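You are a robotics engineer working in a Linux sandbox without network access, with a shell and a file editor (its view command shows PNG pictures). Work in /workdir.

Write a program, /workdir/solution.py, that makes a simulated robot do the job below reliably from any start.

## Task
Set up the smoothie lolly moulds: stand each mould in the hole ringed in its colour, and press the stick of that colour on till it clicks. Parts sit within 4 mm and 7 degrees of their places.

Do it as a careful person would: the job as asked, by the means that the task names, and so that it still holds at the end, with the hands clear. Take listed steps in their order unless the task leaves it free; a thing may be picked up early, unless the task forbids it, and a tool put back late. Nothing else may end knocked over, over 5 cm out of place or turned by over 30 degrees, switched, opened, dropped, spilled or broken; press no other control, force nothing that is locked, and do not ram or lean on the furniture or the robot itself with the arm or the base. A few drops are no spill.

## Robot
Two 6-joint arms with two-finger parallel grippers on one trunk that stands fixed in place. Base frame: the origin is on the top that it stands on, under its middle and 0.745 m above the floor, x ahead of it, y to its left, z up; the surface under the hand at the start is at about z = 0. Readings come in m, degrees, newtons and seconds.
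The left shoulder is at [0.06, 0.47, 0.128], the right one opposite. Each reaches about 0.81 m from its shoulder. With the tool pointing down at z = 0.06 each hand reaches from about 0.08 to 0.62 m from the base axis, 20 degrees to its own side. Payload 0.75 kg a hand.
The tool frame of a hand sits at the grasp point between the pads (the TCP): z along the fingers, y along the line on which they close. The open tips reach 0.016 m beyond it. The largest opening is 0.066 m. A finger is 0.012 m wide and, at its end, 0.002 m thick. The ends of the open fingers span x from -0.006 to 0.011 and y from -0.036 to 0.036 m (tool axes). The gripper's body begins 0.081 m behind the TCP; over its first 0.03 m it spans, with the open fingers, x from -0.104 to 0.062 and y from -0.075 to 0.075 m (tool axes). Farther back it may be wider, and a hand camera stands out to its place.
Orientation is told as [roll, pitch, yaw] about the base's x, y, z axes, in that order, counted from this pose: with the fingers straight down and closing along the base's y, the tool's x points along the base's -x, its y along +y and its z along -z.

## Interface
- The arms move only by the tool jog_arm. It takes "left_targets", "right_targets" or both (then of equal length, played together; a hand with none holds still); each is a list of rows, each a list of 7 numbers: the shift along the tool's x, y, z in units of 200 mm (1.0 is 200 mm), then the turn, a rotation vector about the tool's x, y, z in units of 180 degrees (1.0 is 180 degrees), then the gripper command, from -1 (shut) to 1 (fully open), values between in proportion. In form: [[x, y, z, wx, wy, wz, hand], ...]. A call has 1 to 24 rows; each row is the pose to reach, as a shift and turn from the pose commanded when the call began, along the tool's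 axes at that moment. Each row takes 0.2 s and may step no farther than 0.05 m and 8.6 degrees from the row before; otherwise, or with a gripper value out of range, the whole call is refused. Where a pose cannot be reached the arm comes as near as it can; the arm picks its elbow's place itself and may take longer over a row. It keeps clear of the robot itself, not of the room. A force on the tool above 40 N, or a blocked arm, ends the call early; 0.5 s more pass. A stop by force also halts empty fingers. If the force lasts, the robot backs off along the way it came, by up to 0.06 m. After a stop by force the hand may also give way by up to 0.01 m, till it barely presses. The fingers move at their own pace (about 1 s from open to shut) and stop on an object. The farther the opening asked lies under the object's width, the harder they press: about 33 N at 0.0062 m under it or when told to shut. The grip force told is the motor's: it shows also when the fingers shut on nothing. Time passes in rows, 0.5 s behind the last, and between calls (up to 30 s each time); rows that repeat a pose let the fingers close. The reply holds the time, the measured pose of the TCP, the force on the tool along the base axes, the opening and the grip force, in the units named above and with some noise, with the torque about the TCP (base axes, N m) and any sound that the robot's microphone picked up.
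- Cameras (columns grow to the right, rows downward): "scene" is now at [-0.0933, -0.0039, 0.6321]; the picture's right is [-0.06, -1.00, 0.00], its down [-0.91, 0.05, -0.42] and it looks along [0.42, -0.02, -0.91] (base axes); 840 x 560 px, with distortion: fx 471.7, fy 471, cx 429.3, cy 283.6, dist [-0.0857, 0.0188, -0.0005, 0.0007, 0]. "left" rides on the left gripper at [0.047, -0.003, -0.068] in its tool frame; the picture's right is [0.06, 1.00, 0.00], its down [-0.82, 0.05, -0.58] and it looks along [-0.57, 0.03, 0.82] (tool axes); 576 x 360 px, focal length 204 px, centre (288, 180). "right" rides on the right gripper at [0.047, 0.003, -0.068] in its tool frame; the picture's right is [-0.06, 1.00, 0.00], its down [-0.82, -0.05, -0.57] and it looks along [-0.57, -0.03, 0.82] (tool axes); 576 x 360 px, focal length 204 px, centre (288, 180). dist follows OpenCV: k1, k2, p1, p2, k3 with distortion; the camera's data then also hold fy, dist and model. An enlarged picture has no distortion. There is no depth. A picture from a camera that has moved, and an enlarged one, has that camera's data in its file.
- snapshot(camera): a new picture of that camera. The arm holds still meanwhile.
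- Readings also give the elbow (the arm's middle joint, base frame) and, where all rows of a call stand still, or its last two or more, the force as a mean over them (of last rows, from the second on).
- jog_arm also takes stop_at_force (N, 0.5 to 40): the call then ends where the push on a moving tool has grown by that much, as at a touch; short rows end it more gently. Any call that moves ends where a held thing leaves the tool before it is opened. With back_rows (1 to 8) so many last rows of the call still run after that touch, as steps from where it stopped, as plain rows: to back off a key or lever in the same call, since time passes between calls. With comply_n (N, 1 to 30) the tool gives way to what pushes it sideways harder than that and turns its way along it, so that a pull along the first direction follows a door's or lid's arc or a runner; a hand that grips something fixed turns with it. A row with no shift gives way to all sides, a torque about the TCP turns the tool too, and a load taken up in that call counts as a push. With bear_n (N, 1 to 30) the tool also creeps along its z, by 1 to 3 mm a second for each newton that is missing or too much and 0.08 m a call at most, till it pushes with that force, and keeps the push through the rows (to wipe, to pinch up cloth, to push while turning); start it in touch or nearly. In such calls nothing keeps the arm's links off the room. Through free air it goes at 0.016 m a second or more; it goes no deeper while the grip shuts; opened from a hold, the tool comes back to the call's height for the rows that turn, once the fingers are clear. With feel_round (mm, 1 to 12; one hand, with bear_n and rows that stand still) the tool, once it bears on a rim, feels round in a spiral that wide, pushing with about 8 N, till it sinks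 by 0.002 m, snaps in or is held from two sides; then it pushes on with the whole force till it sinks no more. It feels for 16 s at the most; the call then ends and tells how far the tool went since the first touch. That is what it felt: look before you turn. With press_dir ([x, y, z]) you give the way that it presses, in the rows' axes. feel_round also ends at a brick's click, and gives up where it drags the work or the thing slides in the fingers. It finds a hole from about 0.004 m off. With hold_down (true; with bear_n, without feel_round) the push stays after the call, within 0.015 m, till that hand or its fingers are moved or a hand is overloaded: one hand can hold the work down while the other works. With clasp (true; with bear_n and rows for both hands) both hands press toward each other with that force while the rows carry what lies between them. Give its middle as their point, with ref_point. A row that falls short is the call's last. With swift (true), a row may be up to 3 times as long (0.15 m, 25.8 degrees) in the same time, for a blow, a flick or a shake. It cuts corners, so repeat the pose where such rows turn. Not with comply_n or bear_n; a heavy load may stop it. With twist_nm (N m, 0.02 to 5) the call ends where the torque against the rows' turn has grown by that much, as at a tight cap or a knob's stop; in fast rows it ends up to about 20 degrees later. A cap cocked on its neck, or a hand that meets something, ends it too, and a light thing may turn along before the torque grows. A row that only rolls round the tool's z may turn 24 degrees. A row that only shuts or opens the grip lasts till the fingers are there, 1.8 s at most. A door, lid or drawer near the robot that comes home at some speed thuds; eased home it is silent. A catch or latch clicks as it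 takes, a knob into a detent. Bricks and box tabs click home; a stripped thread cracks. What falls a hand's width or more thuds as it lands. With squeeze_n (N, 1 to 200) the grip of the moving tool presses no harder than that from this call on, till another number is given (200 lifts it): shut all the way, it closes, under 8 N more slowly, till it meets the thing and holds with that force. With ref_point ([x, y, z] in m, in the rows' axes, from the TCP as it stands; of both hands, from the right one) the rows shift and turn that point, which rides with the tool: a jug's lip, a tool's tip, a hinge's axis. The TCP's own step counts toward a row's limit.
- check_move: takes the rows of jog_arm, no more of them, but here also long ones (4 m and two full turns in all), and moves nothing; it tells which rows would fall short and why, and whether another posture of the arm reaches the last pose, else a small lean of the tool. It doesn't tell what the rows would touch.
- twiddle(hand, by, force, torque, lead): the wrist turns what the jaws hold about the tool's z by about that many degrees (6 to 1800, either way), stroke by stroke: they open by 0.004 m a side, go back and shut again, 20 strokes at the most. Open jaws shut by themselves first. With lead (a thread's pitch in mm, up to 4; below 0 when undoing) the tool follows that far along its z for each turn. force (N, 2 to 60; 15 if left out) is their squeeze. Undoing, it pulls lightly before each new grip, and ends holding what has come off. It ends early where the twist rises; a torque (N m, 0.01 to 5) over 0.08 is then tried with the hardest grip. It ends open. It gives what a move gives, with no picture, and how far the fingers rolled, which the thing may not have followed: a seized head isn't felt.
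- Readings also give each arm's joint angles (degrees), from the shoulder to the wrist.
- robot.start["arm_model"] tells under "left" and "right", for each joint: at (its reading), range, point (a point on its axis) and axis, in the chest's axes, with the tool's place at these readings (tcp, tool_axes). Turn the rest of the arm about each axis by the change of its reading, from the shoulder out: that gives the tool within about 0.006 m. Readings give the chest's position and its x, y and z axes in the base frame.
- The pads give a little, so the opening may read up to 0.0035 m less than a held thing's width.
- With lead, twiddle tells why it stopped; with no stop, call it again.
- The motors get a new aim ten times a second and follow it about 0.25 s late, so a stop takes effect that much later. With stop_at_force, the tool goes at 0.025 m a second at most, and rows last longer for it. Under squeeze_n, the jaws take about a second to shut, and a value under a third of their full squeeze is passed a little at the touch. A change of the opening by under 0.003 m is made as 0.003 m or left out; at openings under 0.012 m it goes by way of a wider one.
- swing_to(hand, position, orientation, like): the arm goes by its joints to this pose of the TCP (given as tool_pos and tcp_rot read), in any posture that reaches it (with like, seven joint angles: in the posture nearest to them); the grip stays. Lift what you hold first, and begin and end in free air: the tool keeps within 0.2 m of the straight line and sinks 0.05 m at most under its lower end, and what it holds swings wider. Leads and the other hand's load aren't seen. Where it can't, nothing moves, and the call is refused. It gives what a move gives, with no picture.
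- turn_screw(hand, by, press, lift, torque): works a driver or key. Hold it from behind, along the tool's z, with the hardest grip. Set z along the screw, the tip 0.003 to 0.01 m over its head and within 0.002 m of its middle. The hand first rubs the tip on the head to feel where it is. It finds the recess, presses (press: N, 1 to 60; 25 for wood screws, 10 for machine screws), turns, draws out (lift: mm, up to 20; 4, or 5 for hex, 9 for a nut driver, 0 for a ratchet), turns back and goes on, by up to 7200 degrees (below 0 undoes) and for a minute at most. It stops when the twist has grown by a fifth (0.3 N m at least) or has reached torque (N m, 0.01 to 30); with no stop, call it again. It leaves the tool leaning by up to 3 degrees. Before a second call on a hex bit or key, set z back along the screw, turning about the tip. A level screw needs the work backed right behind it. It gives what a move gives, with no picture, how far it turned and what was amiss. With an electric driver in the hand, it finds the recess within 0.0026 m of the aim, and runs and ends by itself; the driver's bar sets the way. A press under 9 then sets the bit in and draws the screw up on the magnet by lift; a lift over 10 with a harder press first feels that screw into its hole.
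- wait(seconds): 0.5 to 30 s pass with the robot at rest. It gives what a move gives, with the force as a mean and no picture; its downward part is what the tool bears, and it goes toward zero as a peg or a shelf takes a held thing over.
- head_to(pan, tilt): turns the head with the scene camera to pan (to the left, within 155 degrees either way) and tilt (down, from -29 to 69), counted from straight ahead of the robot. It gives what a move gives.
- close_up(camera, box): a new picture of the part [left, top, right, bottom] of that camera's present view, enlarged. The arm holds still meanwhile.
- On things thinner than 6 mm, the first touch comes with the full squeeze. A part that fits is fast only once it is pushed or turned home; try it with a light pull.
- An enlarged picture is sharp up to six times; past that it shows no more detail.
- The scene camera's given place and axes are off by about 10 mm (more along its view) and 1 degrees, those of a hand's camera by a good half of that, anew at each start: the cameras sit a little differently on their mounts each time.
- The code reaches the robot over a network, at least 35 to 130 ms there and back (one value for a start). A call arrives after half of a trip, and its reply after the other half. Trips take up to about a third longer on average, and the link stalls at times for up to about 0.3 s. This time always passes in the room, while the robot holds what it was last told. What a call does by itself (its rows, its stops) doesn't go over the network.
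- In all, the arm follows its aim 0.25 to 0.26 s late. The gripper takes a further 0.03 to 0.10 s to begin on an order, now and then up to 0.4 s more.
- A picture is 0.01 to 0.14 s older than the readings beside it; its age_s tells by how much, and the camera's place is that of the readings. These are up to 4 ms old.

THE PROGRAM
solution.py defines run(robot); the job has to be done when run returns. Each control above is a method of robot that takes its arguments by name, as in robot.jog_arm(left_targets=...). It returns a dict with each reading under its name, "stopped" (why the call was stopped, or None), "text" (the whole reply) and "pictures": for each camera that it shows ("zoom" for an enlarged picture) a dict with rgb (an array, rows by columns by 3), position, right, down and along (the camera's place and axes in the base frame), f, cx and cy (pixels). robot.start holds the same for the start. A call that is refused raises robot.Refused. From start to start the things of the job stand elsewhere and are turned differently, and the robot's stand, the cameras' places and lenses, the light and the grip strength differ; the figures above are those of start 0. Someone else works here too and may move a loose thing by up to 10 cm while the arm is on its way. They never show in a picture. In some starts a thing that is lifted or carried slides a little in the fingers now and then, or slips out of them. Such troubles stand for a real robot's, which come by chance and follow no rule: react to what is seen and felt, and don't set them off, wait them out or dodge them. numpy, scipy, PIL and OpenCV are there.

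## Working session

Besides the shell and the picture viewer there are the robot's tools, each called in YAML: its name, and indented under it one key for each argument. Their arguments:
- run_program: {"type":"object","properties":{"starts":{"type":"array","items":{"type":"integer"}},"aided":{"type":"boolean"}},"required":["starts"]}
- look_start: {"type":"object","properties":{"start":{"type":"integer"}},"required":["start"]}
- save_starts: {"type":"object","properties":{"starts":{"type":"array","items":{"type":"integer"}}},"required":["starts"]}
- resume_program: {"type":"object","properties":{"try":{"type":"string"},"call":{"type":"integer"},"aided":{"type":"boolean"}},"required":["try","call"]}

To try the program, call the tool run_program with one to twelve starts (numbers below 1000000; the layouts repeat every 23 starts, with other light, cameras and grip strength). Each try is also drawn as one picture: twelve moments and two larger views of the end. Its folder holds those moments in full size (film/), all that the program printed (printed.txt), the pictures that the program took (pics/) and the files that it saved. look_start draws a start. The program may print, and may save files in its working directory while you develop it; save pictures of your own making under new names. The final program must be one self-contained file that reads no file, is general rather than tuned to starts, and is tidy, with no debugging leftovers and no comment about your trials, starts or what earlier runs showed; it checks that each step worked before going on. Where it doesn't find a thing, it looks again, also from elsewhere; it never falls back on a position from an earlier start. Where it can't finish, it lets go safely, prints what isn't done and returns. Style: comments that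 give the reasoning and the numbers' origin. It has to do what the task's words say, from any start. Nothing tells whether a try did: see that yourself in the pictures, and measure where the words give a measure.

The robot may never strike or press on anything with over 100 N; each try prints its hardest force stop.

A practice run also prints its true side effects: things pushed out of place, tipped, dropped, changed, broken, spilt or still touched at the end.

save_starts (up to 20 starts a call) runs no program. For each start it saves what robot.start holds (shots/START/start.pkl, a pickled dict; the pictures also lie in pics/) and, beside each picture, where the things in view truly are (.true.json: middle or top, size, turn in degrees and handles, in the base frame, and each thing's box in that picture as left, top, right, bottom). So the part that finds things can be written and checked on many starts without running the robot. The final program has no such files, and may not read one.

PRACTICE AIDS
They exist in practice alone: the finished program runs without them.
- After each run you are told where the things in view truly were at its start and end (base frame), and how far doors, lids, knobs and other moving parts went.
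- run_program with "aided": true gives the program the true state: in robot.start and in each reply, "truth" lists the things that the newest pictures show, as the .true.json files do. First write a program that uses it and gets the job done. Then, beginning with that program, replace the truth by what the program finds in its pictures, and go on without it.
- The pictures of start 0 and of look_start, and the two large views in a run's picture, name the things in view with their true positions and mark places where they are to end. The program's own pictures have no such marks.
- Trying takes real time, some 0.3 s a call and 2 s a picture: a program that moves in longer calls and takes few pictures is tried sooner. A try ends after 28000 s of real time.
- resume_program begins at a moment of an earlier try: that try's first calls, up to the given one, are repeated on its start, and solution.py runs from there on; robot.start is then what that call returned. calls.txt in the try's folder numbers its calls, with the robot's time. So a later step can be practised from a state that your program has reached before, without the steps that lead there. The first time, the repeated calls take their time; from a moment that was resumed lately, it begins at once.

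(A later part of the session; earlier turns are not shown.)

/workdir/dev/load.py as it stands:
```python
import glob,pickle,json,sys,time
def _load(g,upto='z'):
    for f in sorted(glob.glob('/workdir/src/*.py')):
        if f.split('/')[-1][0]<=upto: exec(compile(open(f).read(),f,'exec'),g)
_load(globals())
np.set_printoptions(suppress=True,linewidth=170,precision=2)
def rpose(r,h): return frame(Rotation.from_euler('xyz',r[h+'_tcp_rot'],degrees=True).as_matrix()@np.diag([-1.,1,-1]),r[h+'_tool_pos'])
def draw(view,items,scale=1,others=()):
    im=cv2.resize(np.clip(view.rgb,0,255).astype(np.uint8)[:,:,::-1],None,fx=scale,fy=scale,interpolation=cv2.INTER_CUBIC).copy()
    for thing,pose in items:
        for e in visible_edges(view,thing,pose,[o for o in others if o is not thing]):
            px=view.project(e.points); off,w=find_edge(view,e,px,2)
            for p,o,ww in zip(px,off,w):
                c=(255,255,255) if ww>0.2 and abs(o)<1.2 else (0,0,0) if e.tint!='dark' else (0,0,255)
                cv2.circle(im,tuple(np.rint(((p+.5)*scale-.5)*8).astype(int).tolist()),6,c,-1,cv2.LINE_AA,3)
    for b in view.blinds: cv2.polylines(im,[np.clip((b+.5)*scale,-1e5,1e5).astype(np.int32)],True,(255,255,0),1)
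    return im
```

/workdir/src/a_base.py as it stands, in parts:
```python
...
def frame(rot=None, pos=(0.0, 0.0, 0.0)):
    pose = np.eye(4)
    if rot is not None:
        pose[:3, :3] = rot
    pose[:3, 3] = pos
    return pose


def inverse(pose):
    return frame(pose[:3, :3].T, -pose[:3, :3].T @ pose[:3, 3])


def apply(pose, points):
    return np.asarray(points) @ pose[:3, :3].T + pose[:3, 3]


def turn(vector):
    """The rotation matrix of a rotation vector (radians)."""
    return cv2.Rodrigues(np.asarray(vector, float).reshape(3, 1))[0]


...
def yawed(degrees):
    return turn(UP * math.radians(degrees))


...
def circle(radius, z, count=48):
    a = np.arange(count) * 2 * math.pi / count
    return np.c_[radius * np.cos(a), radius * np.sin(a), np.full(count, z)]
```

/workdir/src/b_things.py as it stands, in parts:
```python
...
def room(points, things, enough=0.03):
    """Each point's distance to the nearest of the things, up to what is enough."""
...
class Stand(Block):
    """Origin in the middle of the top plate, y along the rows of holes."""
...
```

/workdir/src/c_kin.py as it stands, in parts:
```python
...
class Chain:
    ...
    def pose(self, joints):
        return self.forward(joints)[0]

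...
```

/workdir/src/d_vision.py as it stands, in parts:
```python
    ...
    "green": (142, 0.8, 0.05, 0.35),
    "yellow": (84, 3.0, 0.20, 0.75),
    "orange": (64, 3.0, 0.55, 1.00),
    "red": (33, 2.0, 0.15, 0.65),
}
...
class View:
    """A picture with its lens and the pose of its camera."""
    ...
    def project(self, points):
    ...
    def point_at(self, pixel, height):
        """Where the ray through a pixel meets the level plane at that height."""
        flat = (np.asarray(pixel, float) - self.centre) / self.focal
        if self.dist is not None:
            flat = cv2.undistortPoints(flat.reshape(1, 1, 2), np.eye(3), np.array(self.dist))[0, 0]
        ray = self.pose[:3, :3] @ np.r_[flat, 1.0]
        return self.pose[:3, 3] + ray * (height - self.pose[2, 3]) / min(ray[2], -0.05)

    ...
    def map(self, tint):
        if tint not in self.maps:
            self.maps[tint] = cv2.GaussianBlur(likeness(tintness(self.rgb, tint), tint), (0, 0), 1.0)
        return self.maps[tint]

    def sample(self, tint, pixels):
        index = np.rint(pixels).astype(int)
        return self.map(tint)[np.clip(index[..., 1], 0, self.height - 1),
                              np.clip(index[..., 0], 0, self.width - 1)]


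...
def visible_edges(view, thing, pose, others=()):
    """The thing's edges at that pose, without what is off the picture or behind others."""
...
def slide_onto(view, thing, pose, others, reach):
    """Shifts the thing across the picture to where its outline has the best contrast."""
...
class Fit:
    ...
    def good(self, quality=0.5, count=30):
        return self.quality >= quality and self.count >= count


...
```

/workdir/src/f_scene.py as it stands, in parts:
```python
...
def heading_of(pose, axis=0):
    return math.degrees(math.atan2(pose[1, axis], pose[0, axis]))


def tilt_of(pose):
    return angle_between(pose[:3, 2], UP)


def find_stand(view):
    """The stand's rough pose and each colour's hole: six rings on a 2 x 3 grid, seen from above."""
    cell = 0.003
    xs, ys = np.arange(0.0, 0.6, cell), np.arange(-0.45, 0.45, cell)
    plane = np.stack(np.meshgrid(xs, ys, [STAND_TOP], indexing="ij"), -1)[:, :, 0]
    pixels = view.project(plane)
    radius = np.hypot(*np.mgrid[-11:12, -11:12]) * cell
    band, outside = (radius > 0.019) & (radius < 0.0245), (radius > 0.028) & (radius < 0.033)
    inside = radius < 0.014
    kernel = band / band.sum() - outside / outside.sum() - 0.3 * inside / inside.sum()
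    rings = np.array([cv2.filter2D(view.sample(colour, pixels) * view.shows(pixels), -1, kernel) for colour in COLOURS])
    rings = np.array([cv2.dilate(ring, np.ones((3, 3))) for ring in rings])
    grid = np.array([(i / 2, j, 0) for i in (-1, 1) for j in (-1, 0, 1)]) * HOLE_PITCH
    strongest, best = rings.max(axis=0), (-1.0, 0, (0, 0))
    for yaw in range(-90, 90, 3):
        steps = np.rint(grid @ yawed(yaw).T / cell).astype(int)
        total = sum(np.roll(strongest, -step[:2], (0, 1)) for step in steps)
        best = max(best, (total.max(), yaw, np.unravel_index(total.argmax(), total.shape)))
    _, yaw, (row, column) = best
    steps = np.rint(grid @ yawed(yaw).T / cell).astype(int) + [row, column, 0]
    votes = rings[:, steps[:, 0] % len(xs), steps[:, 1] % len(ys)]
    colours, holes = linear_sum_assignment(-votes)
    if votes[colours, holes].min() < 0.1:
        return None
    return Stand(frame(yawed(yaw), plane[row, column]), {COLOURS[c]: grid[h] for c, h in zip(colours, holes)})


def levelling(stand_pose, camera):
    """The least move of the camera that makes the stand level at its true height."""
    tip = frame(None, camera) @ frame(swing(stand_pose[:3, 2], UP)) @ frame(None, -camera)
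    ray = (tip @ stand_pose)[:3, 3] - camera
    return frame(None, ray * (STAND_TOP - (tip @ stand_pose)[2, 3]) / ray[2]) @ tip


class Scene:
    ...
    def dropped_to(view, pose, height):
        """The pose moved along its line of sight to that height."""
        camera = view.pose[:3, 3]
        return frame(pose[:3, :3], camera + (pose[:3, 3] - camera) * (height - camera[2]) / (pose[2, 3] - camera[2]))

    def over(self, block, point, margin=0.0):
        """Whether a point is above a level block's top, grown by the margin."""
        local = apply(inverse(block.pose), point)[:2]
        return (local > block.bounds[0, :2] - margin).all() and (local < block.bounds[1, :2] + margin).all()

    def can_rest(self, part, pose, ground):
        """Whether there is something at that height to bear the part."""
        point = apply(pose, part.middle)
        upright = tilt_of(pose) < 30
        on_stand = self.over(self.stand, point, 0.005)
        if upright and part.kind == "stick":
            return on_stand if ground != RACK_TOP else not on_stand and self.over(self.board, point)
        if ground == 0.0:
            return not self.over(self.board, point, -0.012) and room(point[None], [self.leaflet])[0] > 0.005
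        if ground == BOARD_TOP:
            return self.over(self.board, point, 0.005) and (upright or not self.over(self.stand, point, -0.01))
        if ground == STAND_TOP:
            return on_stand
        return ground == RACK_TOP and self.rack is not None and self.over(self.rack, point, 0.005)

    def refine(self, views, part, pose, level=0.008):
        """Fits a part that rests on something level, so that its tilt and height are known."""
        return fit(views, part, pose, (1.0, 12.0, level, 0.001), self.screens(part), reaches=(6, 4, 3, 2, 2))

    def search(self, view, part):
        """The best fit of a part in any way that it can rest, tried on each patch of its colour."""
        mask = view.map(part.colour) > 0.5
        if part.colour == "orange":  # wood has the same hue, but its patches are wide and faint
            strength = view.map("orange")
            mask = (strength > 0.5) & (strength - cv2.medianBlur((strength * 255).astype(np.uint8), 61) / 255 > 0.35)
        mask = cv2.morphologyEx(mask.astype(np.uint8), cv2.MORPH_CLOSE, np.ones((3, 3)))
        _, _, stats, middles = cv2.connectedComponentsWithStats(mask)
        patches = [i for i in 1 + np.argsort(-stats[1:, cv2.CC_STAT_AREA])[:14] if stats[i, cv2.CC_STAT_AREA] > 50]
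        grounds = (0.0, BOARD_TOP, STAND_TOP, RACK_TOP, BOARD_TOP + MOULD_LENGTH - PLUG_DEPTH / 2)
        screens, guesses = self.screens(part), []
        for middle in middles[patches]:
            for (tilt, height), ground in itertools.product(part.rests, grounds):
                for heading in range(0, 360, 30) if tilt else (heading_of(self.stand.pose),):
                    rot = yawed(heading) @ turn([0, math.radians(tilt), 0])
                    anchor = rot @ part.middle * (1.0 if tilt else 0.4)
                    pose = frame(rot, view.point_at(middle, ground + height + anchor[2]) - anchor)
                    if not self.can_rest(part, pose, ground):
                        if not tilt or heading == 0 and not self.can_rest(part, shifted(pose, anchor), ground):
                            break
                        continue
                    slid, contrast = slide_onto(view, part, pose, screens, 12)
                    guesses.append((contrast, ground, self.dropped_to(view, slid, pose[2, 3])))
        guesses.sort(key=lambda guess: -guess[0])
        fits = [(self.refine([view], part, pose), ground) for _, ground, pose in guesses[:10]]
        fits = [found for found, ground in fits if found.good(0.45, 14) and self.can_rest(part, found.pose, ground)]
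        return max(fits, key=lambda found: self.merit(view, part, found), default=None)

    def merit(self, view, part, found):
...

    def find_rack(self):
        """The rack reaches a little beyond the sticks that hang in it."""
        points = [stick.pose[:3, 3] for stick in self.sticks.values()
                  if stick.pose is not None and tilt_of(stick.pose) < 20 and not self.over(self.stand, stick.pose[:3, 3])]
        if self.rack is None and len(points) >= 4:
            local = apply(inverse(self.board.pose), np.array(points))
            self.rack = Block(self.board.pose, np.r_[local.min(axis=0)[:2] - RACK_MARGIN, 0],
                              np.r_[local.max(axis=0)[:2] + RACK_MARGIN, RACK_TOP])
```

View /workdir/dev/t.png

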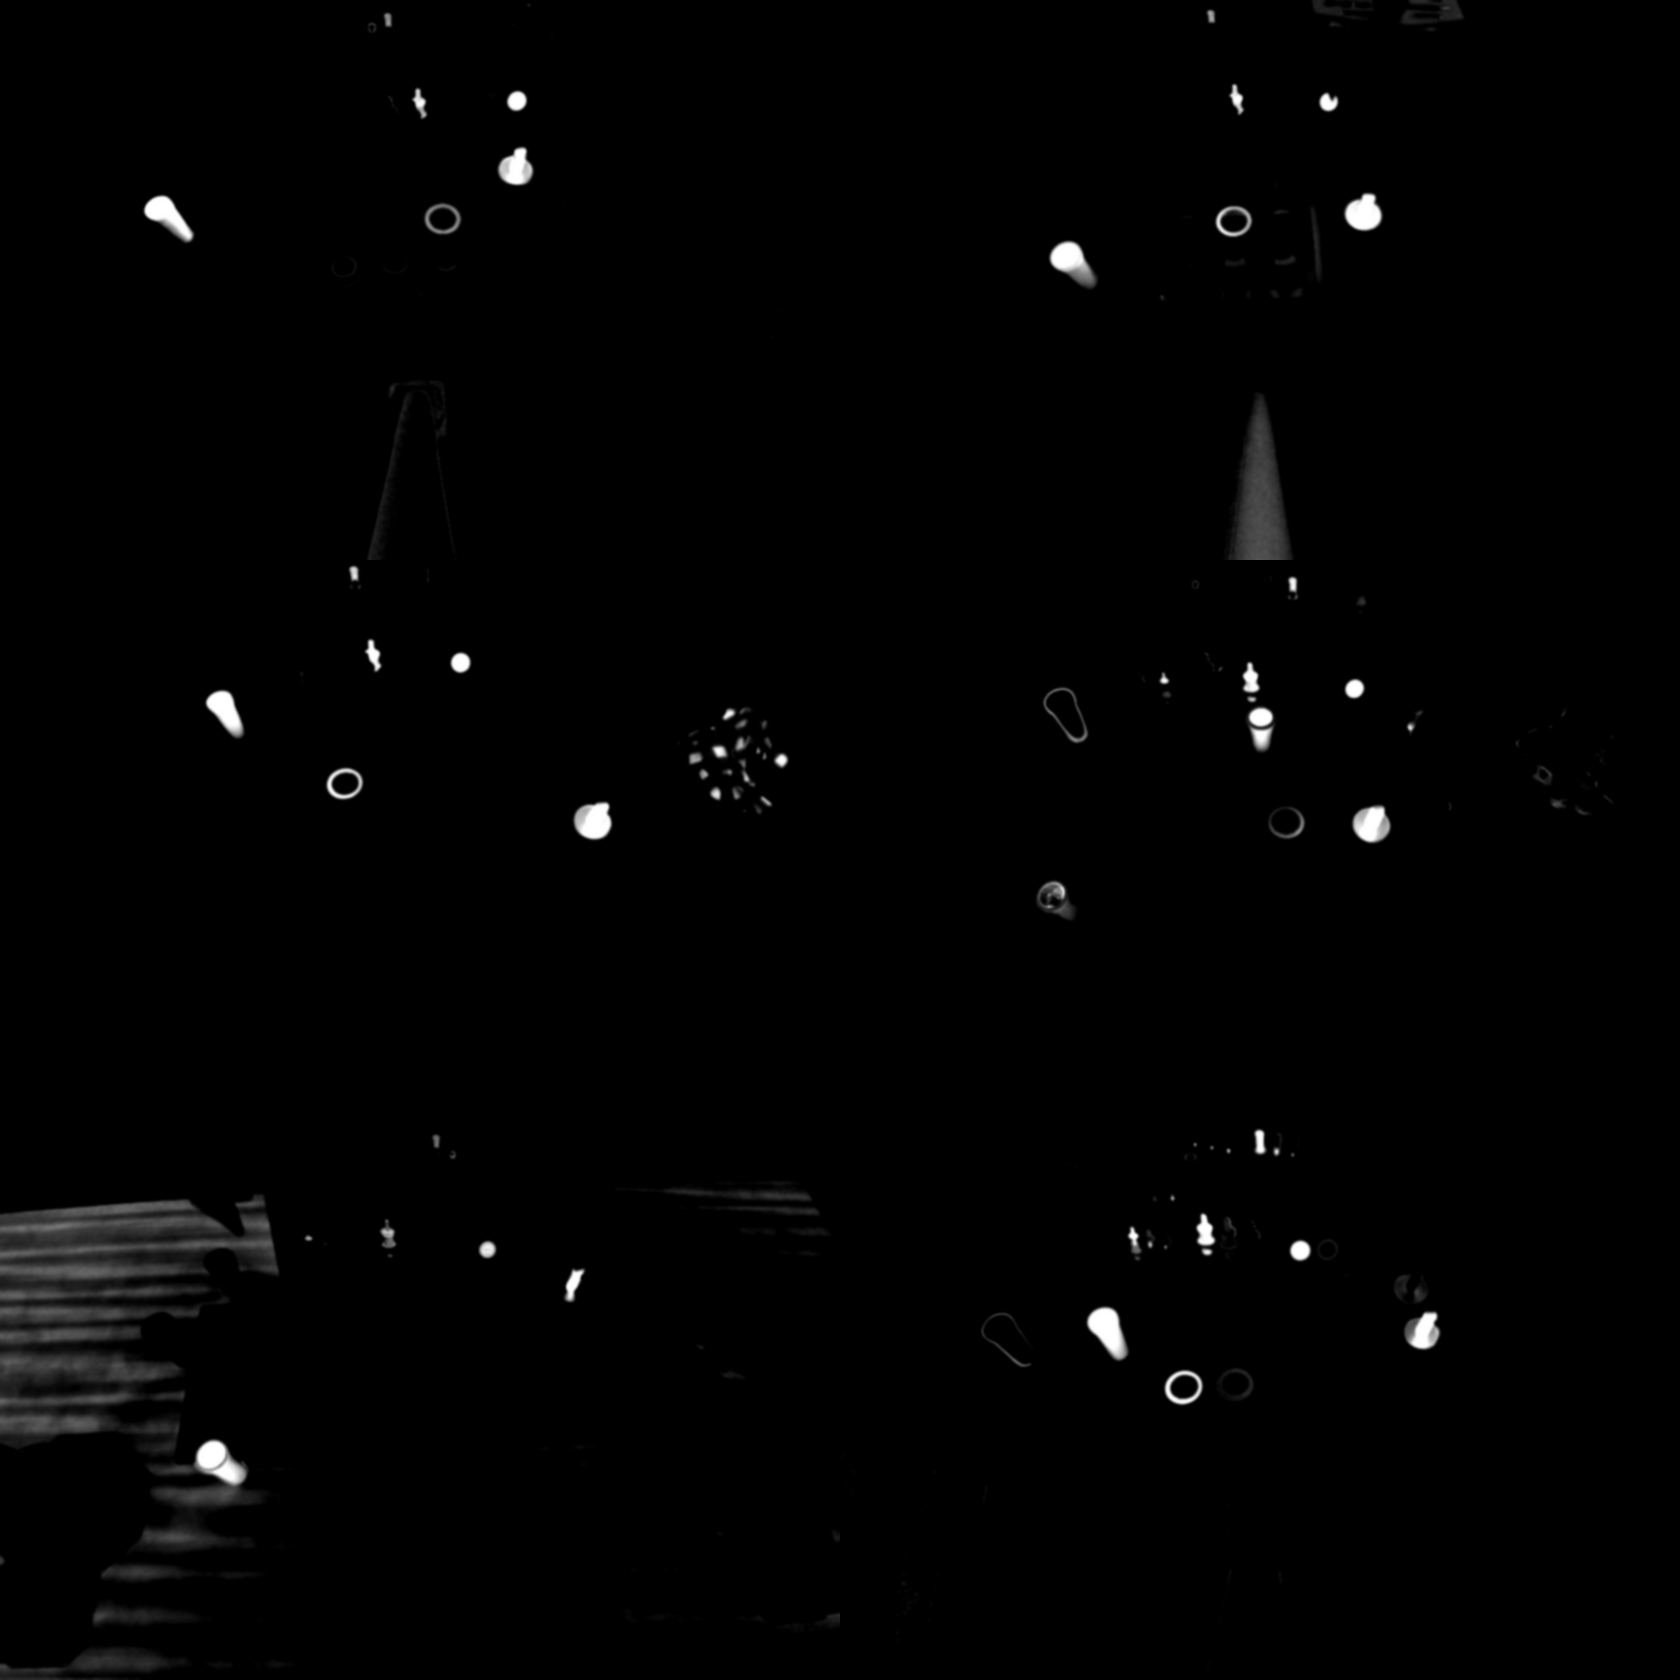

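```bash
cd /workdir && cat > dev/d2.py <<'E'
from load import *
def ab(rgb):
    log=np.log(rgb+8); a=(log[...,0]-log[...,1])*.7071; b=(log[...,0]+log[...,1]-2*log[...,2])*.4082
    return a,b
def pol(rgb):
    a,b=ab(rgb); return np.degrees(np.arctan2(b,a))%360,np.hypot(a,b)
HO={'green':(.034,.068),'blue':(.034,0),'purple':(.034,-.068),'red':(-.034,.068),'orange':(-.034,0),'yellow':(-.034,-.068)}
for s in range(0,40):
    d=pickle.load(open(f'shots/{s}/start.pkl','rb')); T={t['name']:t for t in json.load(open(f'shots/{s}/pics/000_scene.true.json'))['things']}
    v=View(d['pictures']['scene'])
    st=Stand(frame(None,T['lolly stand']['centre'][:2]+[.062]),{c:np.r_[h,0] for c,h in HO.items()})
    p=slide_onto(v,st,st.pose,(),20)[0]; f=fit([v],st,st.pose,(1,5,.02,.012),start=p)
    def samp(pts):
        px=np.rint(v.project(pts)).astype(int); return np.median(v.rgb[px[:,1].clip(0,559),px[:,0].clip(0,839)],axis=0)
    E=f.pose@inverse(st.pose)
    m=f'{s:2d} q{f.quality:.2f}'
    for c in ('yellow','orange','red'):
        h,ch=pol(samp(apply(f.pose,circle(.022,0)+np.r_[HO[c],0]))); m+=f' r{c[0]} {h:3.0f} {ch:.2f}'
    for c in ('yellow','orange','red'):
        t=T[f'{c} lolly stick']['centre']
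        h,ch=pol(samp(apply(E,circle(.018,0)+[t[0],t[1],.087]))); m+=f' t{c[0]} {h:3.0f} {ch:.2f}'
    w=samp(apply(f.pose,np.array([[0,.034,0],[0,-.034,0],[0,.1,0],[0,-.1,0]]))); h,ch=pol(w); m+=f' plate {w.round()} {h:3.0f} {ch:.2f}'
    w=samp(apply(f.pose,np.array([[-.095,y,-.05] for y in np.linspace(-.1,.28,30)]))); h,ch=pol(w); m+=f' board {w.round()} {h:3.0f} {ch:.2f}'
    w=samp(np.array([[x,y,0] for x in (0,.03,.06) for y in (-.25,-.2,-.15,.15,.2,.25)])); h,ch=pol(w); m+=f' wood {h:3.0f} {ch:.2f}'
    print(m)
E
python3 dev/d2.py
```

```text
 0 q1.00 ry  79 0.37 ro  53 0.40 rr  30 0.71 ty  80 0.64 to  54 0.47 tr  23 0.54 plate [238. 242. 250.] 248 0.03 board [165. 156. 148.]  57 0.07 wood  62 0.50
 1 q1.00 ry  79 0.48 ro  57 0.58 rr  32 0.72 ty  81 0.83 to  54 0.53 tr  23 0.59 plate [189. 196. 218.] 256 0.10 board [150. 146. 147.]  19 0.02 wood  63 0.44
 2 q1.00 ry  79 0.52 ro  53 0.47 rr  30 0.70 ty  79 0.70 to  56 0.58 tr  24 0.66 plate [193. 212. 239.] 244 0.15 board [153. 148. 140.]  67 0.06 wood  65 0.51
 3 q1.00 ry  83 0.37 ro  57 0.37 rr  30 0.65 ty  79 0.72 to  56 0.55 tr  27 0.64 plate [254. 254. 254.] 224 0.00 board [186. 176. 172.]  49 0.05 wood  64 0.48
 4 q1.00 ry  81 0.45 ro  55 0.38 rr  31 0.65 ty  80 0.80 to  61 0.68 tr  30 0.76 plate [254. 250. 248.]  49 0.02 board [184. 172. 161.]  60 0.09 wood  64 0.52
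 5 q1.00 ry  79 0.48 ro  53 0.45 rr  32 0.75 ty  79 0.69 to  56 0.54 tr  26 0.61 plate [232. 239. 241.] 221 0.03 board [169. 155. 139.]  64 0.13 wood  65 0.56
 6 q1.00 ry  78 0.33 ro  53 0.41 rr  31 0.71 ty  80 0.85 to  55 0.51 tr  27 0.58 plate [243. 244. 246.] 266 0.01 board [158. 151. 145.]  55 0.06 wood  63 0.45
 7 q1.00 ry  79 0.48 ro  54 0.43 rr  32 0.71 ty  77 0.64 to  56 0.56 tr  27 0.62 plate [245. 249. 254.] 243 0.03 board [179. 167. 155.]  60 0.10 wood  63 0.56
 8 q1.00 ry  79 0.37 ro  53 0.40 rr  30 0.65 ty  78 0.52 to  54 0.43 tr  23 0.49 plate [244. 246. 252.] 258 0.02 board [162. 154. 151.]  46 0.05 wood  63 0.44
 9 q1.00 ry  86 0.19 ro  50 0.25 rr  26 0.56 ty  80 0.51 to  55 0.47 tr  23 0.56 plate [228. 230. 232.] 238 0.01 board [162. 157. 154.]  48 0.04 wood  63 0.42
10 q1.00 ry  83 0.24 ro  48 0.29 rr  25 0.56 ty  82 0.52 to  55 0.51 tr  23 0.59 plate [240. 250. 254.] 224 0.04 board [161. 160. 155.]  81 0.03 wood  65 0.39
11 q1.00 ry  87 0.27 ro  52 0.28 rr  23 0.50 ty  84 0.71 to  62 0.68 tr  29 0.73 plate [255. 255. 255.] 322 0.00 board [186. 183. 173.]  78 0.05 wood  67 0.50
12 q1.00 ry  78 0.32 ro  50 0.32 rr  27 0.54 ty  79 0.73 to  59 0.66 tr  30 0.73 plate [250. 245. 241.]  56 0.03 board [163. 152. 141.]  62 0.10 wood  64 0.50
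13 q1.00 ry  84 0.23 ro  50 0.27 rr  27 0.58 ty  82 0.83 to  57 0.54 tr  24 0.56 plate [255. 255. 255.] 278 0.00 board [175. 167. 158.]  66 0.07 wood  64 0.46
14 q1.00 ry  77 0.54 ro  52 0.46 rr  29 0.68 ty  78 0.76 to  59 0.68 tr  29 0.72 plate [209. 213. 222.] 251 0.04 board [147. 138. 130.]  59 0.08 wood  64 0.50
15 q1.00 ry  80 0.34 ro  50 0.36 rr  27 0.64 ty  80 0.66 to  57 0.58 tr  26 0.66 plate [237. 242. 249.] 244 0.03 board [170. 163. 153.]  66 0.07 wood  62 0.49
16 q1.00 ry  79 0.40 ro  56 0.51 rr  31 0.77 ty  81 0.72 to  57 0.65 tr  27 0.71 plate [222. 230. 242.] 246 0.06 board [166. 160. 157.]  48 0.04 wood  63 0.41
17 q1.00 ry  83 0.22 ro  56 0.31 rr  30 0.59 ty  80 0.76 to  55 0.47 tr  25 0.53 plate [249. 248. 248.]  42 0.00 board [186. 177. 167.]  62 0.08 wood  63 0.46
18 q1.00 ry  85 0.43 ro  61 0.52 rr  33 0.78 ty  82 0.67 to  57 0.55 tr  27 0.62 plate [235. 235. 241.] 272 0.02 board [198. 190. 182.]  58 0.06 wood  61 0.46
19 q0.99 ry  76 0.33 ro  47 0.37 rr  25 0.59 ty  79 0.72 to  57 0.66 tr  27 0.75 plate [242. 245. 246.] 216 0.01 board [169. 157. 147.]  57 0.09 wood  64 0.51
20 q1.00 ry  84 0.39 ro  60 0.50 rr  34 0.83 ty  81 0.75 to  58 0.68 tr  31 0.74 plate [249. 245. 250.] 324 0.01 board [198. 180. 169.]  55 0.11 wood  62 0.51
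21 q1.00 ry  81 0.47 ro  58 0.48 rr  32 0.73 ty  80 1.00 to  59 0.73 tr  31 0.83 plate [234. 242. 254.] 246 0.06 board [195. 185. 173.]  63 0.08 wood  62 0.51
22 q1.00 ry  76 0.54 ro  52 0.45 rr  30 0.62 ty  77 0.73 to  58 0.70 tr  30 0.79 plate [234. 220. 211.]  54 0.07 board [173. 151. 137.]  53 0.16 wood  61 0.54
23 q1.00 ry  82 0.37 ro  54 0.33 rr  31 0.70 ty  80 0.59 to  56 0.47 tr  25 0.60 plate [215. 218. 217.] 203 0.01 board [152. 145. 137.]  62 0.07 wood  62 0.51
24 q1.00 ry  79 0.44 ro  57 0.54 rr  33 0.79 ty  78 0.83 to  54 0.58 tr  25 0.63 plate [228. 229. 237.] 264 0.03 board [186. 173. 164.]  55 0.09 wood  63 0.49
25 q1.00 ry  80 0.60 ro  58 0.53 rr  30 0.67 ty  80 0.74 to  58 0.66 tr  28 0.74 plate [224. 231. 251.] 254 0.08 board [190. 177. 172.]  47 0.07 wood  62 0.55
26 q1.00 ry  83 0.27 ro  54 0.33 rr  29 0.63 ty  82 0.78 to  57 0.52 tr  26 0.59 plate [234. 239. 245.] 240 0.03 board [160. 159. 156.]  72 0.02 wood  64 0.45
27 q1.00 ry  80 0.69 ro  56 0.53 rr  30 0.70 ty  79 0.76 to  58 0.71 tr  29 0.77 plate [207. 213. 231.] 255 0.08 board [163. 154. 151.]  45 0.05 wood  61 0.48
28 q1.00 ry  77 0.53 ro  53 0.50 rr  31 0.75 ty  78 0.73 to  54 0.58 tr  25 0.65 plate [170. 181. 207.] 252 0.14 board [143. 134. 127.]  55 0.08 wood  63 0.51
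29 q1.00 ry  87 0.20 ro  57 0.33 rr  30 0.64 ty  82 0.73 to  57 0.45 tr  24 0.54 plate [221. 226. 233.] 242 0.04 board [165. 161. 155.]  64 0.04 wood  63 0.39
30 q1.00 ry  82 0.40 ro  58 0.49 rr  34 0.82 ty  79 0.67 to  56 0.62 tr  28 0.68 plate [246. 243. 248.] 306 0.01 board [194. 175. 159.]  59 0.13 wood  63 0.52
31 q1.00 ry  80 0.25 ro  53 0.35 rr  32 0.63 ty  80 0.65 to  56 0.48 tr  25 0.48 plate [234. 235. 240.] 264 0.02 board [154. 148. 142.]  58 0.05 wood  64 0.46
32 q1.00 ry  78 0.27 ro  49 0.33 rr  29 0.57 ty  78 0.62 to  56 0.59 tr  27 0.63 plate [234. 237. 243.] 250 0.03 board [154. 146. 141.]  52 0.06 wood  64 0.46
33 q1.00 ry  77 0.32 ro  50 0.39 rr  29 0.67 ty  79 0.61 to  56 0.57 tr  26 0.65 plate [245. 249. 251.] 224 0.02 board [167. 155. 143.]  60 0.10 wood  62 0.50
34 q0.98 ry  77 0.34 ro  47 0.35 rr  22 0.49 ty  80 0.83 to  59 0.77 tr  31 0.82 plate [249. 255. 254.] 201 0.02 board [168. 160. 155.]  51 0.06 wood  65 0.54
35 q1.00 ry  84 0.28 ro  52 0.28 rr  25 0.51 ty  82 0.94 to  59 0.65 tr  28 0.73 plate [254. 254. 254.] 291 0.00 board [196. 187. 177.]  62 0.07 wood  65 0.47
36 q0.98 ry  82 0.27 ro  49 0.29 rr  24 0.53 ty  81 0.53 to  57 0.53 tr  25 0.60 plate [247. 254. 255.] 211 0.02 board [158. 157. 158.] 328 0.01 wood  64 0.43
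37 q1.00 ry  77 0.52 ro  52 0.43 rr  27 0.59 ty  79 0.69 to  57 0.65 tr  28 0.74 plate [222. 230. 234.] 229 0.04 board [156. 147. 136.]  64 0.09 wood  63 0.52
38 q1.00 ry  82 0.35 ro  53 0.37 rr  30 0.65 ty  79 0.70 to  57 0.57 tr  27 0.66 plate [253. 254. 254.] 210 0.00 board [182. 170. 153.]  67 0.12 wood  62 0.52
39 q1.00 ry  82 0.31 ro  55 0.41 rr  31 0.75 ty  80 0.60 to  56 0.55 tr  25 0.65 plate [235. 242. 251.] 245 0.04 board [183. 173. 163.]  60 0.08 wood  63 0.43
```

```bash
cd /workdir && python3 - <<'E'
import re
p='src/d_vision.py'; s=open(p).read()
s=s.replace('''    "yellow": (84, 3.0, 0.20, 0.75),
    "orange": (64, 3.0, 0.55, 1.00),
    "red": (33, 2.0, 0.15, 0.65),''','''    "yellow": (82, 3.0, 0.10, 0.70),
    "orange": (59, 2.5, 0.10, 1.00),
    "red": (30, 2.0, 0.15, 0.65),''')
open(p,'w').write(s)
p='src/f_scene.py'; s=open(p).read()
s=s.replace("votes[colours, holes].min() < 0.1","votes[colours, holes].min() < 0.02")
a=s.index('        mask = view.map(part.colour) > 0.5'); b=s.index('        grounds = ')
s=s[:a]+s[b:]
s=s.replace("for middle in middles[patches]:","for middle in patches_of(view, part.colour):")
s=s.replace("slid, contrast = slide_onto(view, part, pose, screens, 12)","slid, contrast = slide_onto(view, part, pose, screens, 16)")
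s=s.replace('''def levelling(''','''def patches_of(view, colour, count=8):
    """The middles of the part-sized patches that have more of a colour than their surroundings."""
    strength = view.map(colour)
    blobs = cv2.GaussianBlur(strength, (0, 0), 8) - cv2.GaussianBlur(strength, (0, 0), 20)
    rows, columns = np.nonzero((blobs >= cv2.dilate(blobs, np.ones((21, 21)))) & (blobs > 0.04))
    return np.c_[columns, rows][np.argsort(-blobs[rows, columns])[:count]]


def levelling(''')
open(p,'w').write(s)
E
python3 dev/t_scene.py 0 && (python3 dev/t_scene.py $(seq 1 2 39) > /tmp/a.txt 2>&1 & python3 dev/t_scene.py $(seq 2 2 38) > /tmp/b.txt 2>&1; wait; sort -n /tmp/a.txt /tmp/b.txt)
```

```text
0 stand q1.00 board [ 2. -1.] leaf [-1.  1.] -0 0.21 BAD purple stick [ 49. -18. -44.] tilt 69/0 q0.82 n32 err 0.9 qmin 0.61 t 6.0
1 stand q1.00 board [ 1. -3.] leaf [-1. -1.] 0 0.21 BAD purple stick [ 48. -14. -44.] tilt 69/0 q0.87 n27 BAD purple mould [ 19.  16. -25.] tilt 84/0 q0.72 n29 err 0.9 qmin 0.72 t 5.4
2 stand q1.00 board [ 2. -0.] leaf [-1. -0.] 0 0.21 BAD purple stick [ 48. -21. -44.] tilt 69/0 q0.78 n28 [lying 83/168] err 1.0 qmin 0.62 t 5.3
3 stand q1.00 board [ 1. -1.] leaf [2. 1.] -0 0.21 BAD purple stick [ 46. -21. -44.] tilt 69/0 q0.75 n24 MISS purple mould err 1.2 qmin 0.68 t 5.0
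4 stand q1.00 board [ 2. -2.] leaf [-2. -0.] -1 0.21 BAD purple mould [ 10.   4. -12.] tilt 0/0 q0.69 n45 BAD orange mould [-0. -7. -0.] tilt 84/85 q0.79 n42 err 0.5 qmin 0.58 t 5.5
5 stand q1.00 board [ 2. -2.] leaf [-0.  1.] 0 0.21 BAD purple stick [ 48. -19. -44.] tilt 69/0 q0.79 n27 BAD green mould [ 27.  19. -37.] tilt 84/0 q0.77 n34 err 0.6 qmin 0.55 t 5.7
6 stand q1.00 board [ 2. -1.] leaf [3. 2.] 1 0.21 BAD purple stick [ 48. -19. -44.] tilt 69/0 q0.87 n26 BAD green mould [ 22.  17. -25.] tilt 84/0 q0.88 n36 err 0.9 qmin 0.62 t 5.0
7 stand q1.00 board [ 2. -1.] leaf [-1. -1.] -0 0.21 BAD purple stick [ 58. -22. -56.] tilt 69/0 q0.87 n27 [lying -93/5] err 0.9 qmin 0.51 t 4.9
8 stand q1.00 board [2. 0.] leaf [-0. -1.] 0 0.21 BAD purple stick [ 54. -14. -44.] tilt 69/0 q0.86 n31 BAD orange stick [ 63. -28. -56.] tilt 69/0 q0.76 n26 BAD purple mould [ 26.  18. -26.] tilt 84/0 q0.76 n31 [lying 96/10] err 1.1 qmin 0.75 t 5.2
9 stand q1.00 board [2. 1.] leaf [1. 3.] 0 0.21 BAD purple stick [ 62. -25. -56.] tilt 69/0 q0.82 n23 BAD blue stick [ 43. -22. -44.] tilt 69/0 q0.88 n29 BAD orange stick [ 54. -31. -44.] tilt 69/0 q0.72 n23 BAD green mould [ 27.  17. -26.] tilt 84/0 q0.69 n20 BAD red mould [ 30.   7. -37.] tilt 84/0 q0.87 n33 err 2.5 qmin 0.69 t 4.9
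10 stand q1.00 board [ 3. -1.] leaf [-0.  1.] -0 0.21 BAD purple stick [ 55. -24. -44.] tilt 69/0 q0.73 n27 [lying 178/-88] err 1.0 qmin 0.62 t 5.7
11 stand q1.00 board [ 2. -2.] BAD yellow stick [ 32. -34. -44.] tilt 69/0 q0.79 n34 err 0.8 qmin 0.65 t 5.7
12 stand q1.00 board [ 2. -3.] leaf [-1. -1.] -0 0.21 BAD blue stick [ 46. -30. -44.] tilt 69/0 q0.80 n28 [lying 81/-10] BAD green mould [ 35.  15. -37.] tilt 84/0 q0.83 n39 err 1.2 qmin 0.69 t 5.9
13 stand q1.00 board [3. 1.] leaf [1. 0.] -0 0.21 BAD purple stick [ 53. -22. -44.] tilt 69/0 q0.78 n28 BAD orange stick [ 62. -38. -56.] tilt 69/0 q0.68 n25 [lying 101/12] err 2.0 qmin 0.63 t 5.7
14 stand q1.00 board [2. 1.] leaf [-0.  0.] -0 0.21 BAD blue stick [ 38. -24. -44.] tilt 69/0 q0.82 n28 BAD green mould [ 22.  16. -26.] tilt 84/0 q0.77 n34 err 1.9 qmin 0.54 t 5.3
15 stand q1.00 board [ 2. -1.] leaf [-1.  1.] 0 0.21 BAD orange stick [ 46. -32. -44.] tilt 69/0 q0.79 n27 BAD green mould [ 11.   5. -12.] tilt 0/0 q0.75 n41 [lying 90/5] err 1.1 qmin 0.74 t 5.2
16 stand q1.00 board [ 2. -1.] leaf [ 0. -1.] 0 0.21 [lying -178/91] [lying 88/-8] err 1.0 qmin 0.66 t 5.8
17 stand q1.00 board [ 2. -2.] leaf [-3. -1.] 0 0.21 BAD orange stick [ 49. -24. -44.] tilt 69/0 q0.87 n27 BAD purple mould [ 20.  11. -25.] tilt 84/0 q0.65 n22 err 0.8 qmin 0.65 t 4.9
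18 stand q1.00 board [ 2. -5.] leaf [-0. -2.] 0 0.21 BAD purple stick [ 47. -18. -44.] tilt 69/0 q0.72 n29 BAD orange stick [ 40. -23. -50.] tilt 114/0 q0.79 n33 [lying -8/64] BAD green mould [  7.   5. -12.] tilt 0/0 q0.71 n48 [lying 91/6] err 1.0 qmin 0.71 t 5.6
19 stand q1.00 board [ 2. -1.] leaf [1. 1.] 0 0.21 BAD purple stick [ 60. -30. -56.] tilt 69/0 q0.82 n27 BAD orange stick [-166.  512.  -38.] tilt 114/0 q0.64 n29 err 0.8 qmin 0.62 t 6.0
20 stand q1.00 board [ 2. -1.] leaf [ 2. -2.] 1 0.21 BAD orange stick [ 44. -25. -44.] tilt 69/0 q0.67 n26 err 0.8 qmin 0.67 t 6.0
21 stand q1.00 board [ 1. -1.] leaf [-1. -1.] 0 0.21 BAD red mould [ 10.   4. -12.] tilt 0/0 q0.82 n51 err 0.7 qmin 0.65 t 5.0
22 stand q1.00 board [ 2. -2.] leaf [-1. -1.] 0 0.21 BAD purple stick [ 49. -26. -44.] tilt 69/0 q0.87 n27 BAD purple mould [  22. -507.   12.] tilt 0/0 q0.51 n21 [lying -174/-100] MISS green mould err 0.8 qmin 0.51 t 4.9
23 stand q1.00 board [ 1. -2.] leaf [-2. -1.] 0 0.21 err 1.2 qmin 0.61 t 5.1
24 stand q1.00 board [ 1. -3.] leaf [-2. -2.] 0 0.21 BAD purple stick [ 47. -17. -44.] tilt 69/0 q0.76 n26 BAD purple mould [ -68. -503.   12.] tilt 0/0 q0.52 n24 BAD green mould [  6.   5. -12.] tilt 0/0 q0.79 n49 err 1.2 qmin 0.52 t 5.4
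25 stand q1.00 board [ 1. -1.] leaf [-4. -0.] 0 0.21 [lying 83/168] BAD red mould [  9.   3. -12.] tilt 0/0 q0.83 n49 err 1.3 qmin 0.55 t 5.1
26 stand q1.00 board [2. 1.] leaf [-1.  1.] -1 0.21 BAD orange mould [  6.   8. -12.] tilt 0/0 q0.92 n57 err 1.6 qmin 0.51 t 5.4
27 stand q1.00 board [ 1. -1.] leaf [-1.  0.] -1 0.21 BAD purple mould [  8.   4. -12.] tilt 0/0 q0.80 n47 [lying 90/16] err 0.6 qmin 0.65 t 5.4
28 stand q1.00 board [2. 0.] leaf [-1. -0.] 0 0.21 BAD orange stick [-181.  519.  -38.] tilt 114/0 q0.65 n28 BAD green mould [  9.   8. -12.] tilt 0/0 q0.75 n43 err 1.0 qmin 0.65 t 5.8
29 stand q1.00 board [ 2. -2.] leaf [ 1. -2.] 1 0.21 BAD purple stick [ 49. -18. -44.] tilt 69/0 q0.83 n24 BAD purple mould [ 21.  11. -26.] tilt 84/0 q0.72 n28 BAD green mould [ 20.  14. -25.] tilt 84/0 q0.88 n35 err 1.1 qmin 0.70 t 5.2
30 stand q1.00 board [ 2. -1.] leaf [-1.  0.] 0 0.21 BAD purple stick [ 48. -17. -44.] tilt 69/0 q0.79 n30 BAD green mould [ 18.  15. -25.] tilt 84/0 q0.71 n36 BAD orange mould [  84. -612.   77.] tilt 84/85 q0.49 n21 err 1.0 qmin 0.49 t 5.4
31 stand q1.00 board [2. 1.] leaf [-0.  1.] 0 0.21 BAD purple stick [ 55. -17. -44.] tilt 69/0 q0.87 n27 BAD red stick [ 47. -29. -44.] tilt 69/0 q0.83 n29 BAD purple mould [ 27.  19. -25.] tilt 84/0 q0.92 n34 [lying 95/10] err 2.2 qmin 0.72 t 4.8
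32 stand q1.00 board [ 2. -3.] leaf [-0. -0.] 1 0.21 BAD purple stick [ 50. -23. -44.] tilt 69/0 q0.86 n25 BAD blue stick [ 43. -23. -44.] tilt 69/0 q0.83 n25 BAD orange stick [ 62. -40. -56.] tilt 69/0 q0.75 n21 BAD green mould [ 22.  11. -26.] tilt 84/0 q0.71 n17 err 0.8 qmin 0.71 t 4.6
33 stand q1.00 board [ 2. -0.] leaf [-2. -1.] -0 0.21 BAD purple mould [ -45. -526.   12.] tilt 0/0 q0.59 n22 [lying 178/-88] BAD red mould [ 12.   4. -12.] tilt 0/0 q0.83 n63 err 1.0 qmin 0.59 t 5.8
34 stand q1.00 board [2. 1.] BAD green mould [ 10.   7. -12.] tilt 0/0 q0.75 n41 err 1.1 qmin 0.65 t 5.3
35 stand q1.00 board [ 2. -1.] leaf [-1. -1.] -0 0.21 BAD purple stick [ 48. -25. -44.] tilt 69/0 q0.91 n29 [lying 80/-10] BAD green mould [ 10.   5. -12.] tilt 0/0 q0.70 n43 err 0.6 qmin 0.68 t 5.7
36 stand q1.00 board [ 2. -1.] leaf [-0.  1.] 0 0.21 BAD orange stick [ 55. -34. -44.] tilt 69/0 q0.77 n27 [lying 95/12] err 0.7 qmin 0.56 t 5.5
37 stand q1.00 board [ 1. -0.] leaf [ 0. -2.] 0 0.21 BAD purple stick [ 57. -32. -56.] tilt 69/0 q0.84 n27 BAD orange stick [ 49. -37. -44.] tilt 69/0 q0.71 n25 BAD green mould [ 20.  14. -25.] tilt 85/0 q0.71 n29 err 1.5 qmin 0.52 t 5.2
38 stand q1.00 board [ 2. -2.] leaf [-0.  0.] 1 0.21 BAD purple stick [ 48. -25. -44.] tilt 69/0 q0.79 n27 BAD green mould [ 10.   4. -12.] tilt 0/0 q0.75 n43 [lying 90/5] BAD red mould [ 10.   3. -12.] tilt 0/0 q0.94 n58 err 1.1 qmin 0.72 t 5.2
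39 stand q1.00 board [ 1. -1.] leaf [-2. -0.] 1 0.21 [lying -179/91] [lying 88/-8] err 0.7 qmin 0.54 t 5.6
```

```bash
cd /workdir && python3 - <<'E'
p='src/f_scene.py'; s=open(p).read()
a=s.index('    def search(self'); b=s.index('    def find_rack')
s=s[:a]+'''    def search(self, view, part):
        """The best fit of a part in any way that it can rest, tried on each patch of its colour."""
        grounds = (0.0, BOARD_TOP, STAND_TOP, RACK_TOP, BOARD_TOP + MOULD_LENGTH - PLUG_DEPTH / 2)
        screens, fits = self.screens(part), []
        for middle, (tilt, height), ground in itertools.product(patches_of(view, part.colour), part.rests, grounds):
            guesses = []
            for heading in range(0, 360, 30) if tilt else (heading_of(self.stand.pose),):
                rot = yawed(heading) @ turn([0, math.radians(tilt), 0])
                anchor = rot @ part.middle * (0.8 if tilt else 0.3)
                pose = frame(rot, view.point_at(middle, ground + height + anchor[2]) - anchor)
                if not self.can_rest(part, pose, ground, 0.015):
                    break
                slid, contrast = slide_onto(view, part, pose, screens, 16)
                guesses.append((contrast, self.dropped_to(view, slid, pose[2, 3])))
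            for contrast, pose in sorted(guesses, key=lambda guess: -guess[0])[:2]:
                found = self.refine([view], part, pose) if contrast > 0.06 else None
                if found and found.good(0.4, 14) and self.can_rest(part, found.pose, ground):
                    fits.append(found)
        return max(fits, key=lambda found: self.merit(view, part, found), default=None)

    def merit(self, view, part, found):
        """Outline that fits counts for a pose, outline that does not and a wrong colour within against it."""
        edge = visible_edges(view, part, found.pose, self.screens(part))[0]
        pixels = view.project(edge.points)
        inward = np.vstack([pixels + (pixels.mean(axis=0) - pixels) * share for share in (0.25, 0.5, 0.75)])
        return found.count * found.quality ** 2 * view.sample(part.colour, inward).mean()

'''+s[b:]
a=s.index('    def can_rest(self'); b=s.index('    def refine')
s=s[:a]+'''    def can_rest(self, part, pose, ground, doubt=0.0):
        """Whether there is something at that height to bear the part, if its place is known to the doubt."""
        point = apply(pose, part.middle)
        upright = tilt_of(pose) < 30
        if upright and part.kind == "stick":
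            if ground == RACK_TOP:
                return self.over(self.board, point, doubt) and not self.over(self.stand, point, 0.01 - doubt)
            return ground > RACK_TOP and self.over(self.stand, point, doubt)
        if ground == 0.0:
            return not self.over(self.board, point, -doubt) and room(point[None], [self.leaflet])[0] > 0.005 - doubt
        if ground == BOARD_TOP:
            blocks = [block for block in (self.rack, None if upright else self.stand) if block is not None]
            return self.over(self.board, point, doubt) and not any(self.over(b, point, -doubt) for b in blocks)
        block = {STAND_TOP: self.stand, RACK_TOP: self.rack}.get(ground)
        return block is not None and self.over(block, point, doubt)

'''+s[b:]
open(p,'w').write(s)
E
cat > dev/all_scene.sh <<'E'
cd /workdir; python3 dev/t_scene.py $(seq 1 2 39) > /tmp/a.txt 2>&1 & python3 dev/t_scene.py $(seq 0 2 38) > /tmp/b.txt 2>&1; wait; sort -n /tmp/a.txt /tmp/b.txt | sed -E 's/stand q.... board \[[^]]*\]( leaf \[[^]]*\] \S+ \S+)?//'
E
bash dev/all_scene.sh
```

```text
0  BAD purple stick [ 49. -18. -44.] tilt 69/0 q0.77 n30 err 0.8 qmin 0.65 t 8.2
1  BAD purple stick [ 48. -14. -44.] tilt 69/0 q0.81 n25 BAD purple mould [ 19.  16. -25.] tilt 84/0 q0.70 n28 err 0.9 qmin 0.70 t 7.3
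2  BAD purple stick [ 48. -21. -44.] tilt 69/0 q0.75 n27 [lying 83/168] BAD green mould [ 20.  17. -25.] tilt 84/0 q0.71 n32 err 1.0 qmin 0.68 t 7.1
3  BAD purple mould [ 11.  19. -25.] tilt 85/0 q0.45 n18 err 1.3 qmin 0.45 t 6.8
4  BAD orange mould [ 90. 387.  -1.] tilt 84/85 q0.50 n24 err 0.5 qmin 0.50 t 7.4
5  BAD purple stick [ 48. -19. -44.] tilt 69/0 q0.77 n27 BAD green mould [ 27.  19. -37.] tilt 84/0 q0.77 n34 err 0.6 qmin 0.54 t 7.9
6  BAD purple stick [ 48. -19. -44.] tilt 69/0 q0.87 n26 BAD green mould [ 21.  17. -25.] tilt 85/0 q0.78 n32 err 0.9 qmin 0.62 t 6.9
7  BAD purple stick [ 49. -19. -44.] tilt 69/0 q0.74 n26 [lying 85/5] err 0.9 qmin 0.54 t 7.4
8  BAD purple stick [ 54. -14. -44.] tilt 69/0 q0.81 n29 BAD orange stick [ 53. -23. -44.] tilt 69/0 q0.79 n27 BAD purple mould [ 25.  18. -25.] tilt 84/0 q0.78 n32 [lying 96/10] err 1.2 qmin 0.75 t 7.0
9  BAD purple stick [ 52. -21. -44.] tilt 69/0 q0.75 n24 BAD blue stick [ 43. -22. -44.] tilt 69/0 q0.88 n29 BAD orange stick [ 54. -31. -44.] tilt 69/0 q0.72 n23 BAD green mould [ 27.  17. -26.] tilt 84/0 q0.72 n21 err 1.9 qmin 0.72 t 6.6
10  BAD purple stick [ 54. -24. -44.] tilt 69/0 q0.76 n28 [lying 178/-88] err 1.0 qmin 0.62 t 7.7
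11  BAD yellow stick [ 32. -33. -44.] tilt 69/0 q0.79 n34 BAD purple mould [  8.   5. -12.] tilt 0/0 q0.68 n53 BAD green mould [ 11.   4. -12.] tilt 0/0 q0.80 n55 err 1.1 qmin 0.68 t 7.9
12  BAD blue stick [ 46. -30. -44.] tilt 69/0 q0.79 n27 BAD purple mould [-2. -9. -0.] tilt 84/85 q0.71 n37 BAD green mould [ 32.  14. -37.] tilt 85/0 q0.74 n35 err 1.1 qmin 0.67 t 7.8
13  BAD orange stick [ 53. -31. -44.] tilt 69/0 q0.76 n29 [lying 99/12] err 2.0 qmin 0.61 t 8.1
14  BAD blue stick [ 39. -23. -44.] tilt 69/0 q0.83 n29 BAD orange stick [-131.  618.  -56.] tilt 69/0 q0.68 n27 BAD green mould [ 23.  16. -26.] tilt 84/0 q0.75 n33 err 1.9 qmin 0.54 t 7.0
15  BAD orange stick [ 46. -32. -44.] tilt 69/0 q0.76 n25 [lying 90/5] err 1.1 qmin 0.73 t 7.2
16  BAD purple mould [ 20.  16. -26.] tilt 84/0 q0.76 n34 [lying -178/91] [lying 88/-8] err 1.0 qmin 0.69 t 7.2
17  BAD orange stick [ 50. -24. -44.] tilt 69/0 q0.81 n25 BAD purple mould [ 20.  12. -26.] tilt 84/0 q0.66 n23 err 0.8 qmin 0.65 t 6.2
18  BAD purple stick [ 47. -15. -44.] tilt 69/0 q0.73 n30 [lying -8/64] BAD orange mould [352. 918.  -0.] tilt 84/85 q0.74 n17 err 1.0 qmin 0.67 t 7.3
19  BAD purple stick [ 50. -25. -44.] tilt 69/0 q0.82 n27 BAD orange stick [-152.  521.  -44.] tilt 69/0 q0.67 n30 err 0.8 qmin 0.62 t 7.8
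20  BAD purple stick [ 46. -19. -44.] tilt 69/0 q0.79 n31 BAD orange stick [ 46. -27. -44.] tilt 69/0 q0.65 n26 err 0.9 qmin 0.65 t 7.4
21  BAD purple mould [ 17.  12. -25.] tilt 85/0 q0.58 n26 err 0.7 qmin 0.58 t 6.6
22  BAD purple stick [ 49. -26. -44.] tilt 69/0 q0.84 n26 BAD purple mould [ 21.   2. -25.] tilt 84/0 q0.52 n23 [lying -174/-100] [lying 92/15] err 0.8 qmin 0.52 t 6.7
23  err 1.2 qmin 0.59 t 6.6
24  BAD purple stick [ 47. -16. -44.] tilt 69/0 q0.74 n25 BAD purple mould [ 17.  13. -25.] tilt 84/0 q0.61 n25 err 1.1 qmin 0.61 t 7.5
25  BAD purple stick [ 43. -22. -44.] tilt 69/0 q0.86 n30 BAD orange stick [ 29. -23. -38.] tilt 114/0 q0.75 n27 [lying 83/168] BAD green mould [ 12.  12. -25.] tilt 84/0 q0.63 n27 err 1.4 qmin 0.63 t 6.5
26  BAD orange mould [  6.   8. -12.] tilt 0/0 q0.94 n58 err 1.6 qmin 0.46 t 6.3
27  [lying 90/16] err 0.6 qmin 0.65 t 6.9
28  BAD purple stick [ 47. -18. -44.] tilt 69/0 q0.83 n25 BAD orange stick [ 46. -26. -44.] tilt 69/0 q0.78 n25 BAD green mould [ 30.  22. -37.] tilt 84/0 q0.69 n27 err 1.1 qmin 0.67 t 7.6
29  BAD purple stick [ 49. -18. -44.] tilt 69/0 q0.83 n24 BAD purple mould [ 20.  11. -26.] tilt 84/0 q0.77 n30 BAD green mould [ 21.  14. -26.] tilt 84/0 q0.79 n31 err 0.9 qmin 0.68 t 6.4
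30  BAD purple stick [ 48. -17. -44.] tilt 69/0 q0.79 n30 BAD green mould [ 18.  15. -25.] tilt 84/0 q0.71 n36 BAD orange mould [ 364. -184.   -0.] tilt 85/85 q0.44 n20 err 1.0 qmin 0.44 t 7.5
31  BAD purple stick [ 55. -17. -44.] tilt 69/0 q0.87 n27 BAD blue stick [ 48. -19. -44.] tilt 69/0 q0.88 n28 BAD purple mould [ 28.  19. -26.] tilt 84/0 q0.81 n29 [lying 95/10] err 2.3 qmin 0.76 t 6.5
32  BAD purple stick [ 50. -23. -44.] tilt 69/0 q0.86 n25 BAD blue stick [ 43. -23. -44.] tilt 69/0 q0.83 n25 BAD orange stick [ 53. -34. -44.] tilt 69/0 q0.71 n20 BAD green mould [ 22.  10. -26.] tilt 84/0 q0.83 n19 err 0.8 qmin 0.71 t 5.8
33  BAD purple mould [ 23.  16. -25.] tilt 84/0 q0.58 n32 [lying 178/-88] err 0.9 qmin 0.58 t 7.5
34  BAD purple stick [ 46. -29. -44.] tilt 69/0 q0.78 n25 BAD yellow stick [ 31. -34. -44.] tilt 69/0 q0.79 n27 BAD orange stick [ 51. -41. -44.] tilt 69/0 q0.77 n23 BAD green mould [ 10.   7. -12.] tilt 0/0 q0.72 n39 err 1.5 qmin 0.69 t 6.1
35  BAD purple stick [ 48. -27. -44.] tilt 69/0 q0.85 n28 [lying 80/-10] err 0.7 qmin 0.70 t 7.3
36  BAD orange stick [ 55. -34. -44.] tilt 69/0 q0.74 n26 [lying 99/12] err 0.7 qmin 0.66 t 7.3
37  BAD purple stick [ 48. -27. -44.] tilt 69/0 q0.81 n26 BAD green mould [ 20.  14. -25.] tilt 84/0 q0.73 n30 err 1.6 qmin 0.48 t 6.8
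38  BAD purple stick [ 48. -25. -44.] tilt 69/0 q0.82 n28 [lying 90/5] err 0.9 qmin 0.64 t 6.7
39  BAD purple stick [ 47. -19. -44.] tilt 69/0 q0.72 n28 BAD purple mould [ 18.  14. -26.] tilt 84/0 q0.63 n31 [lying -179/91] [lying 87/-8] err 0.7 qmin 0.63 t 7.1
```

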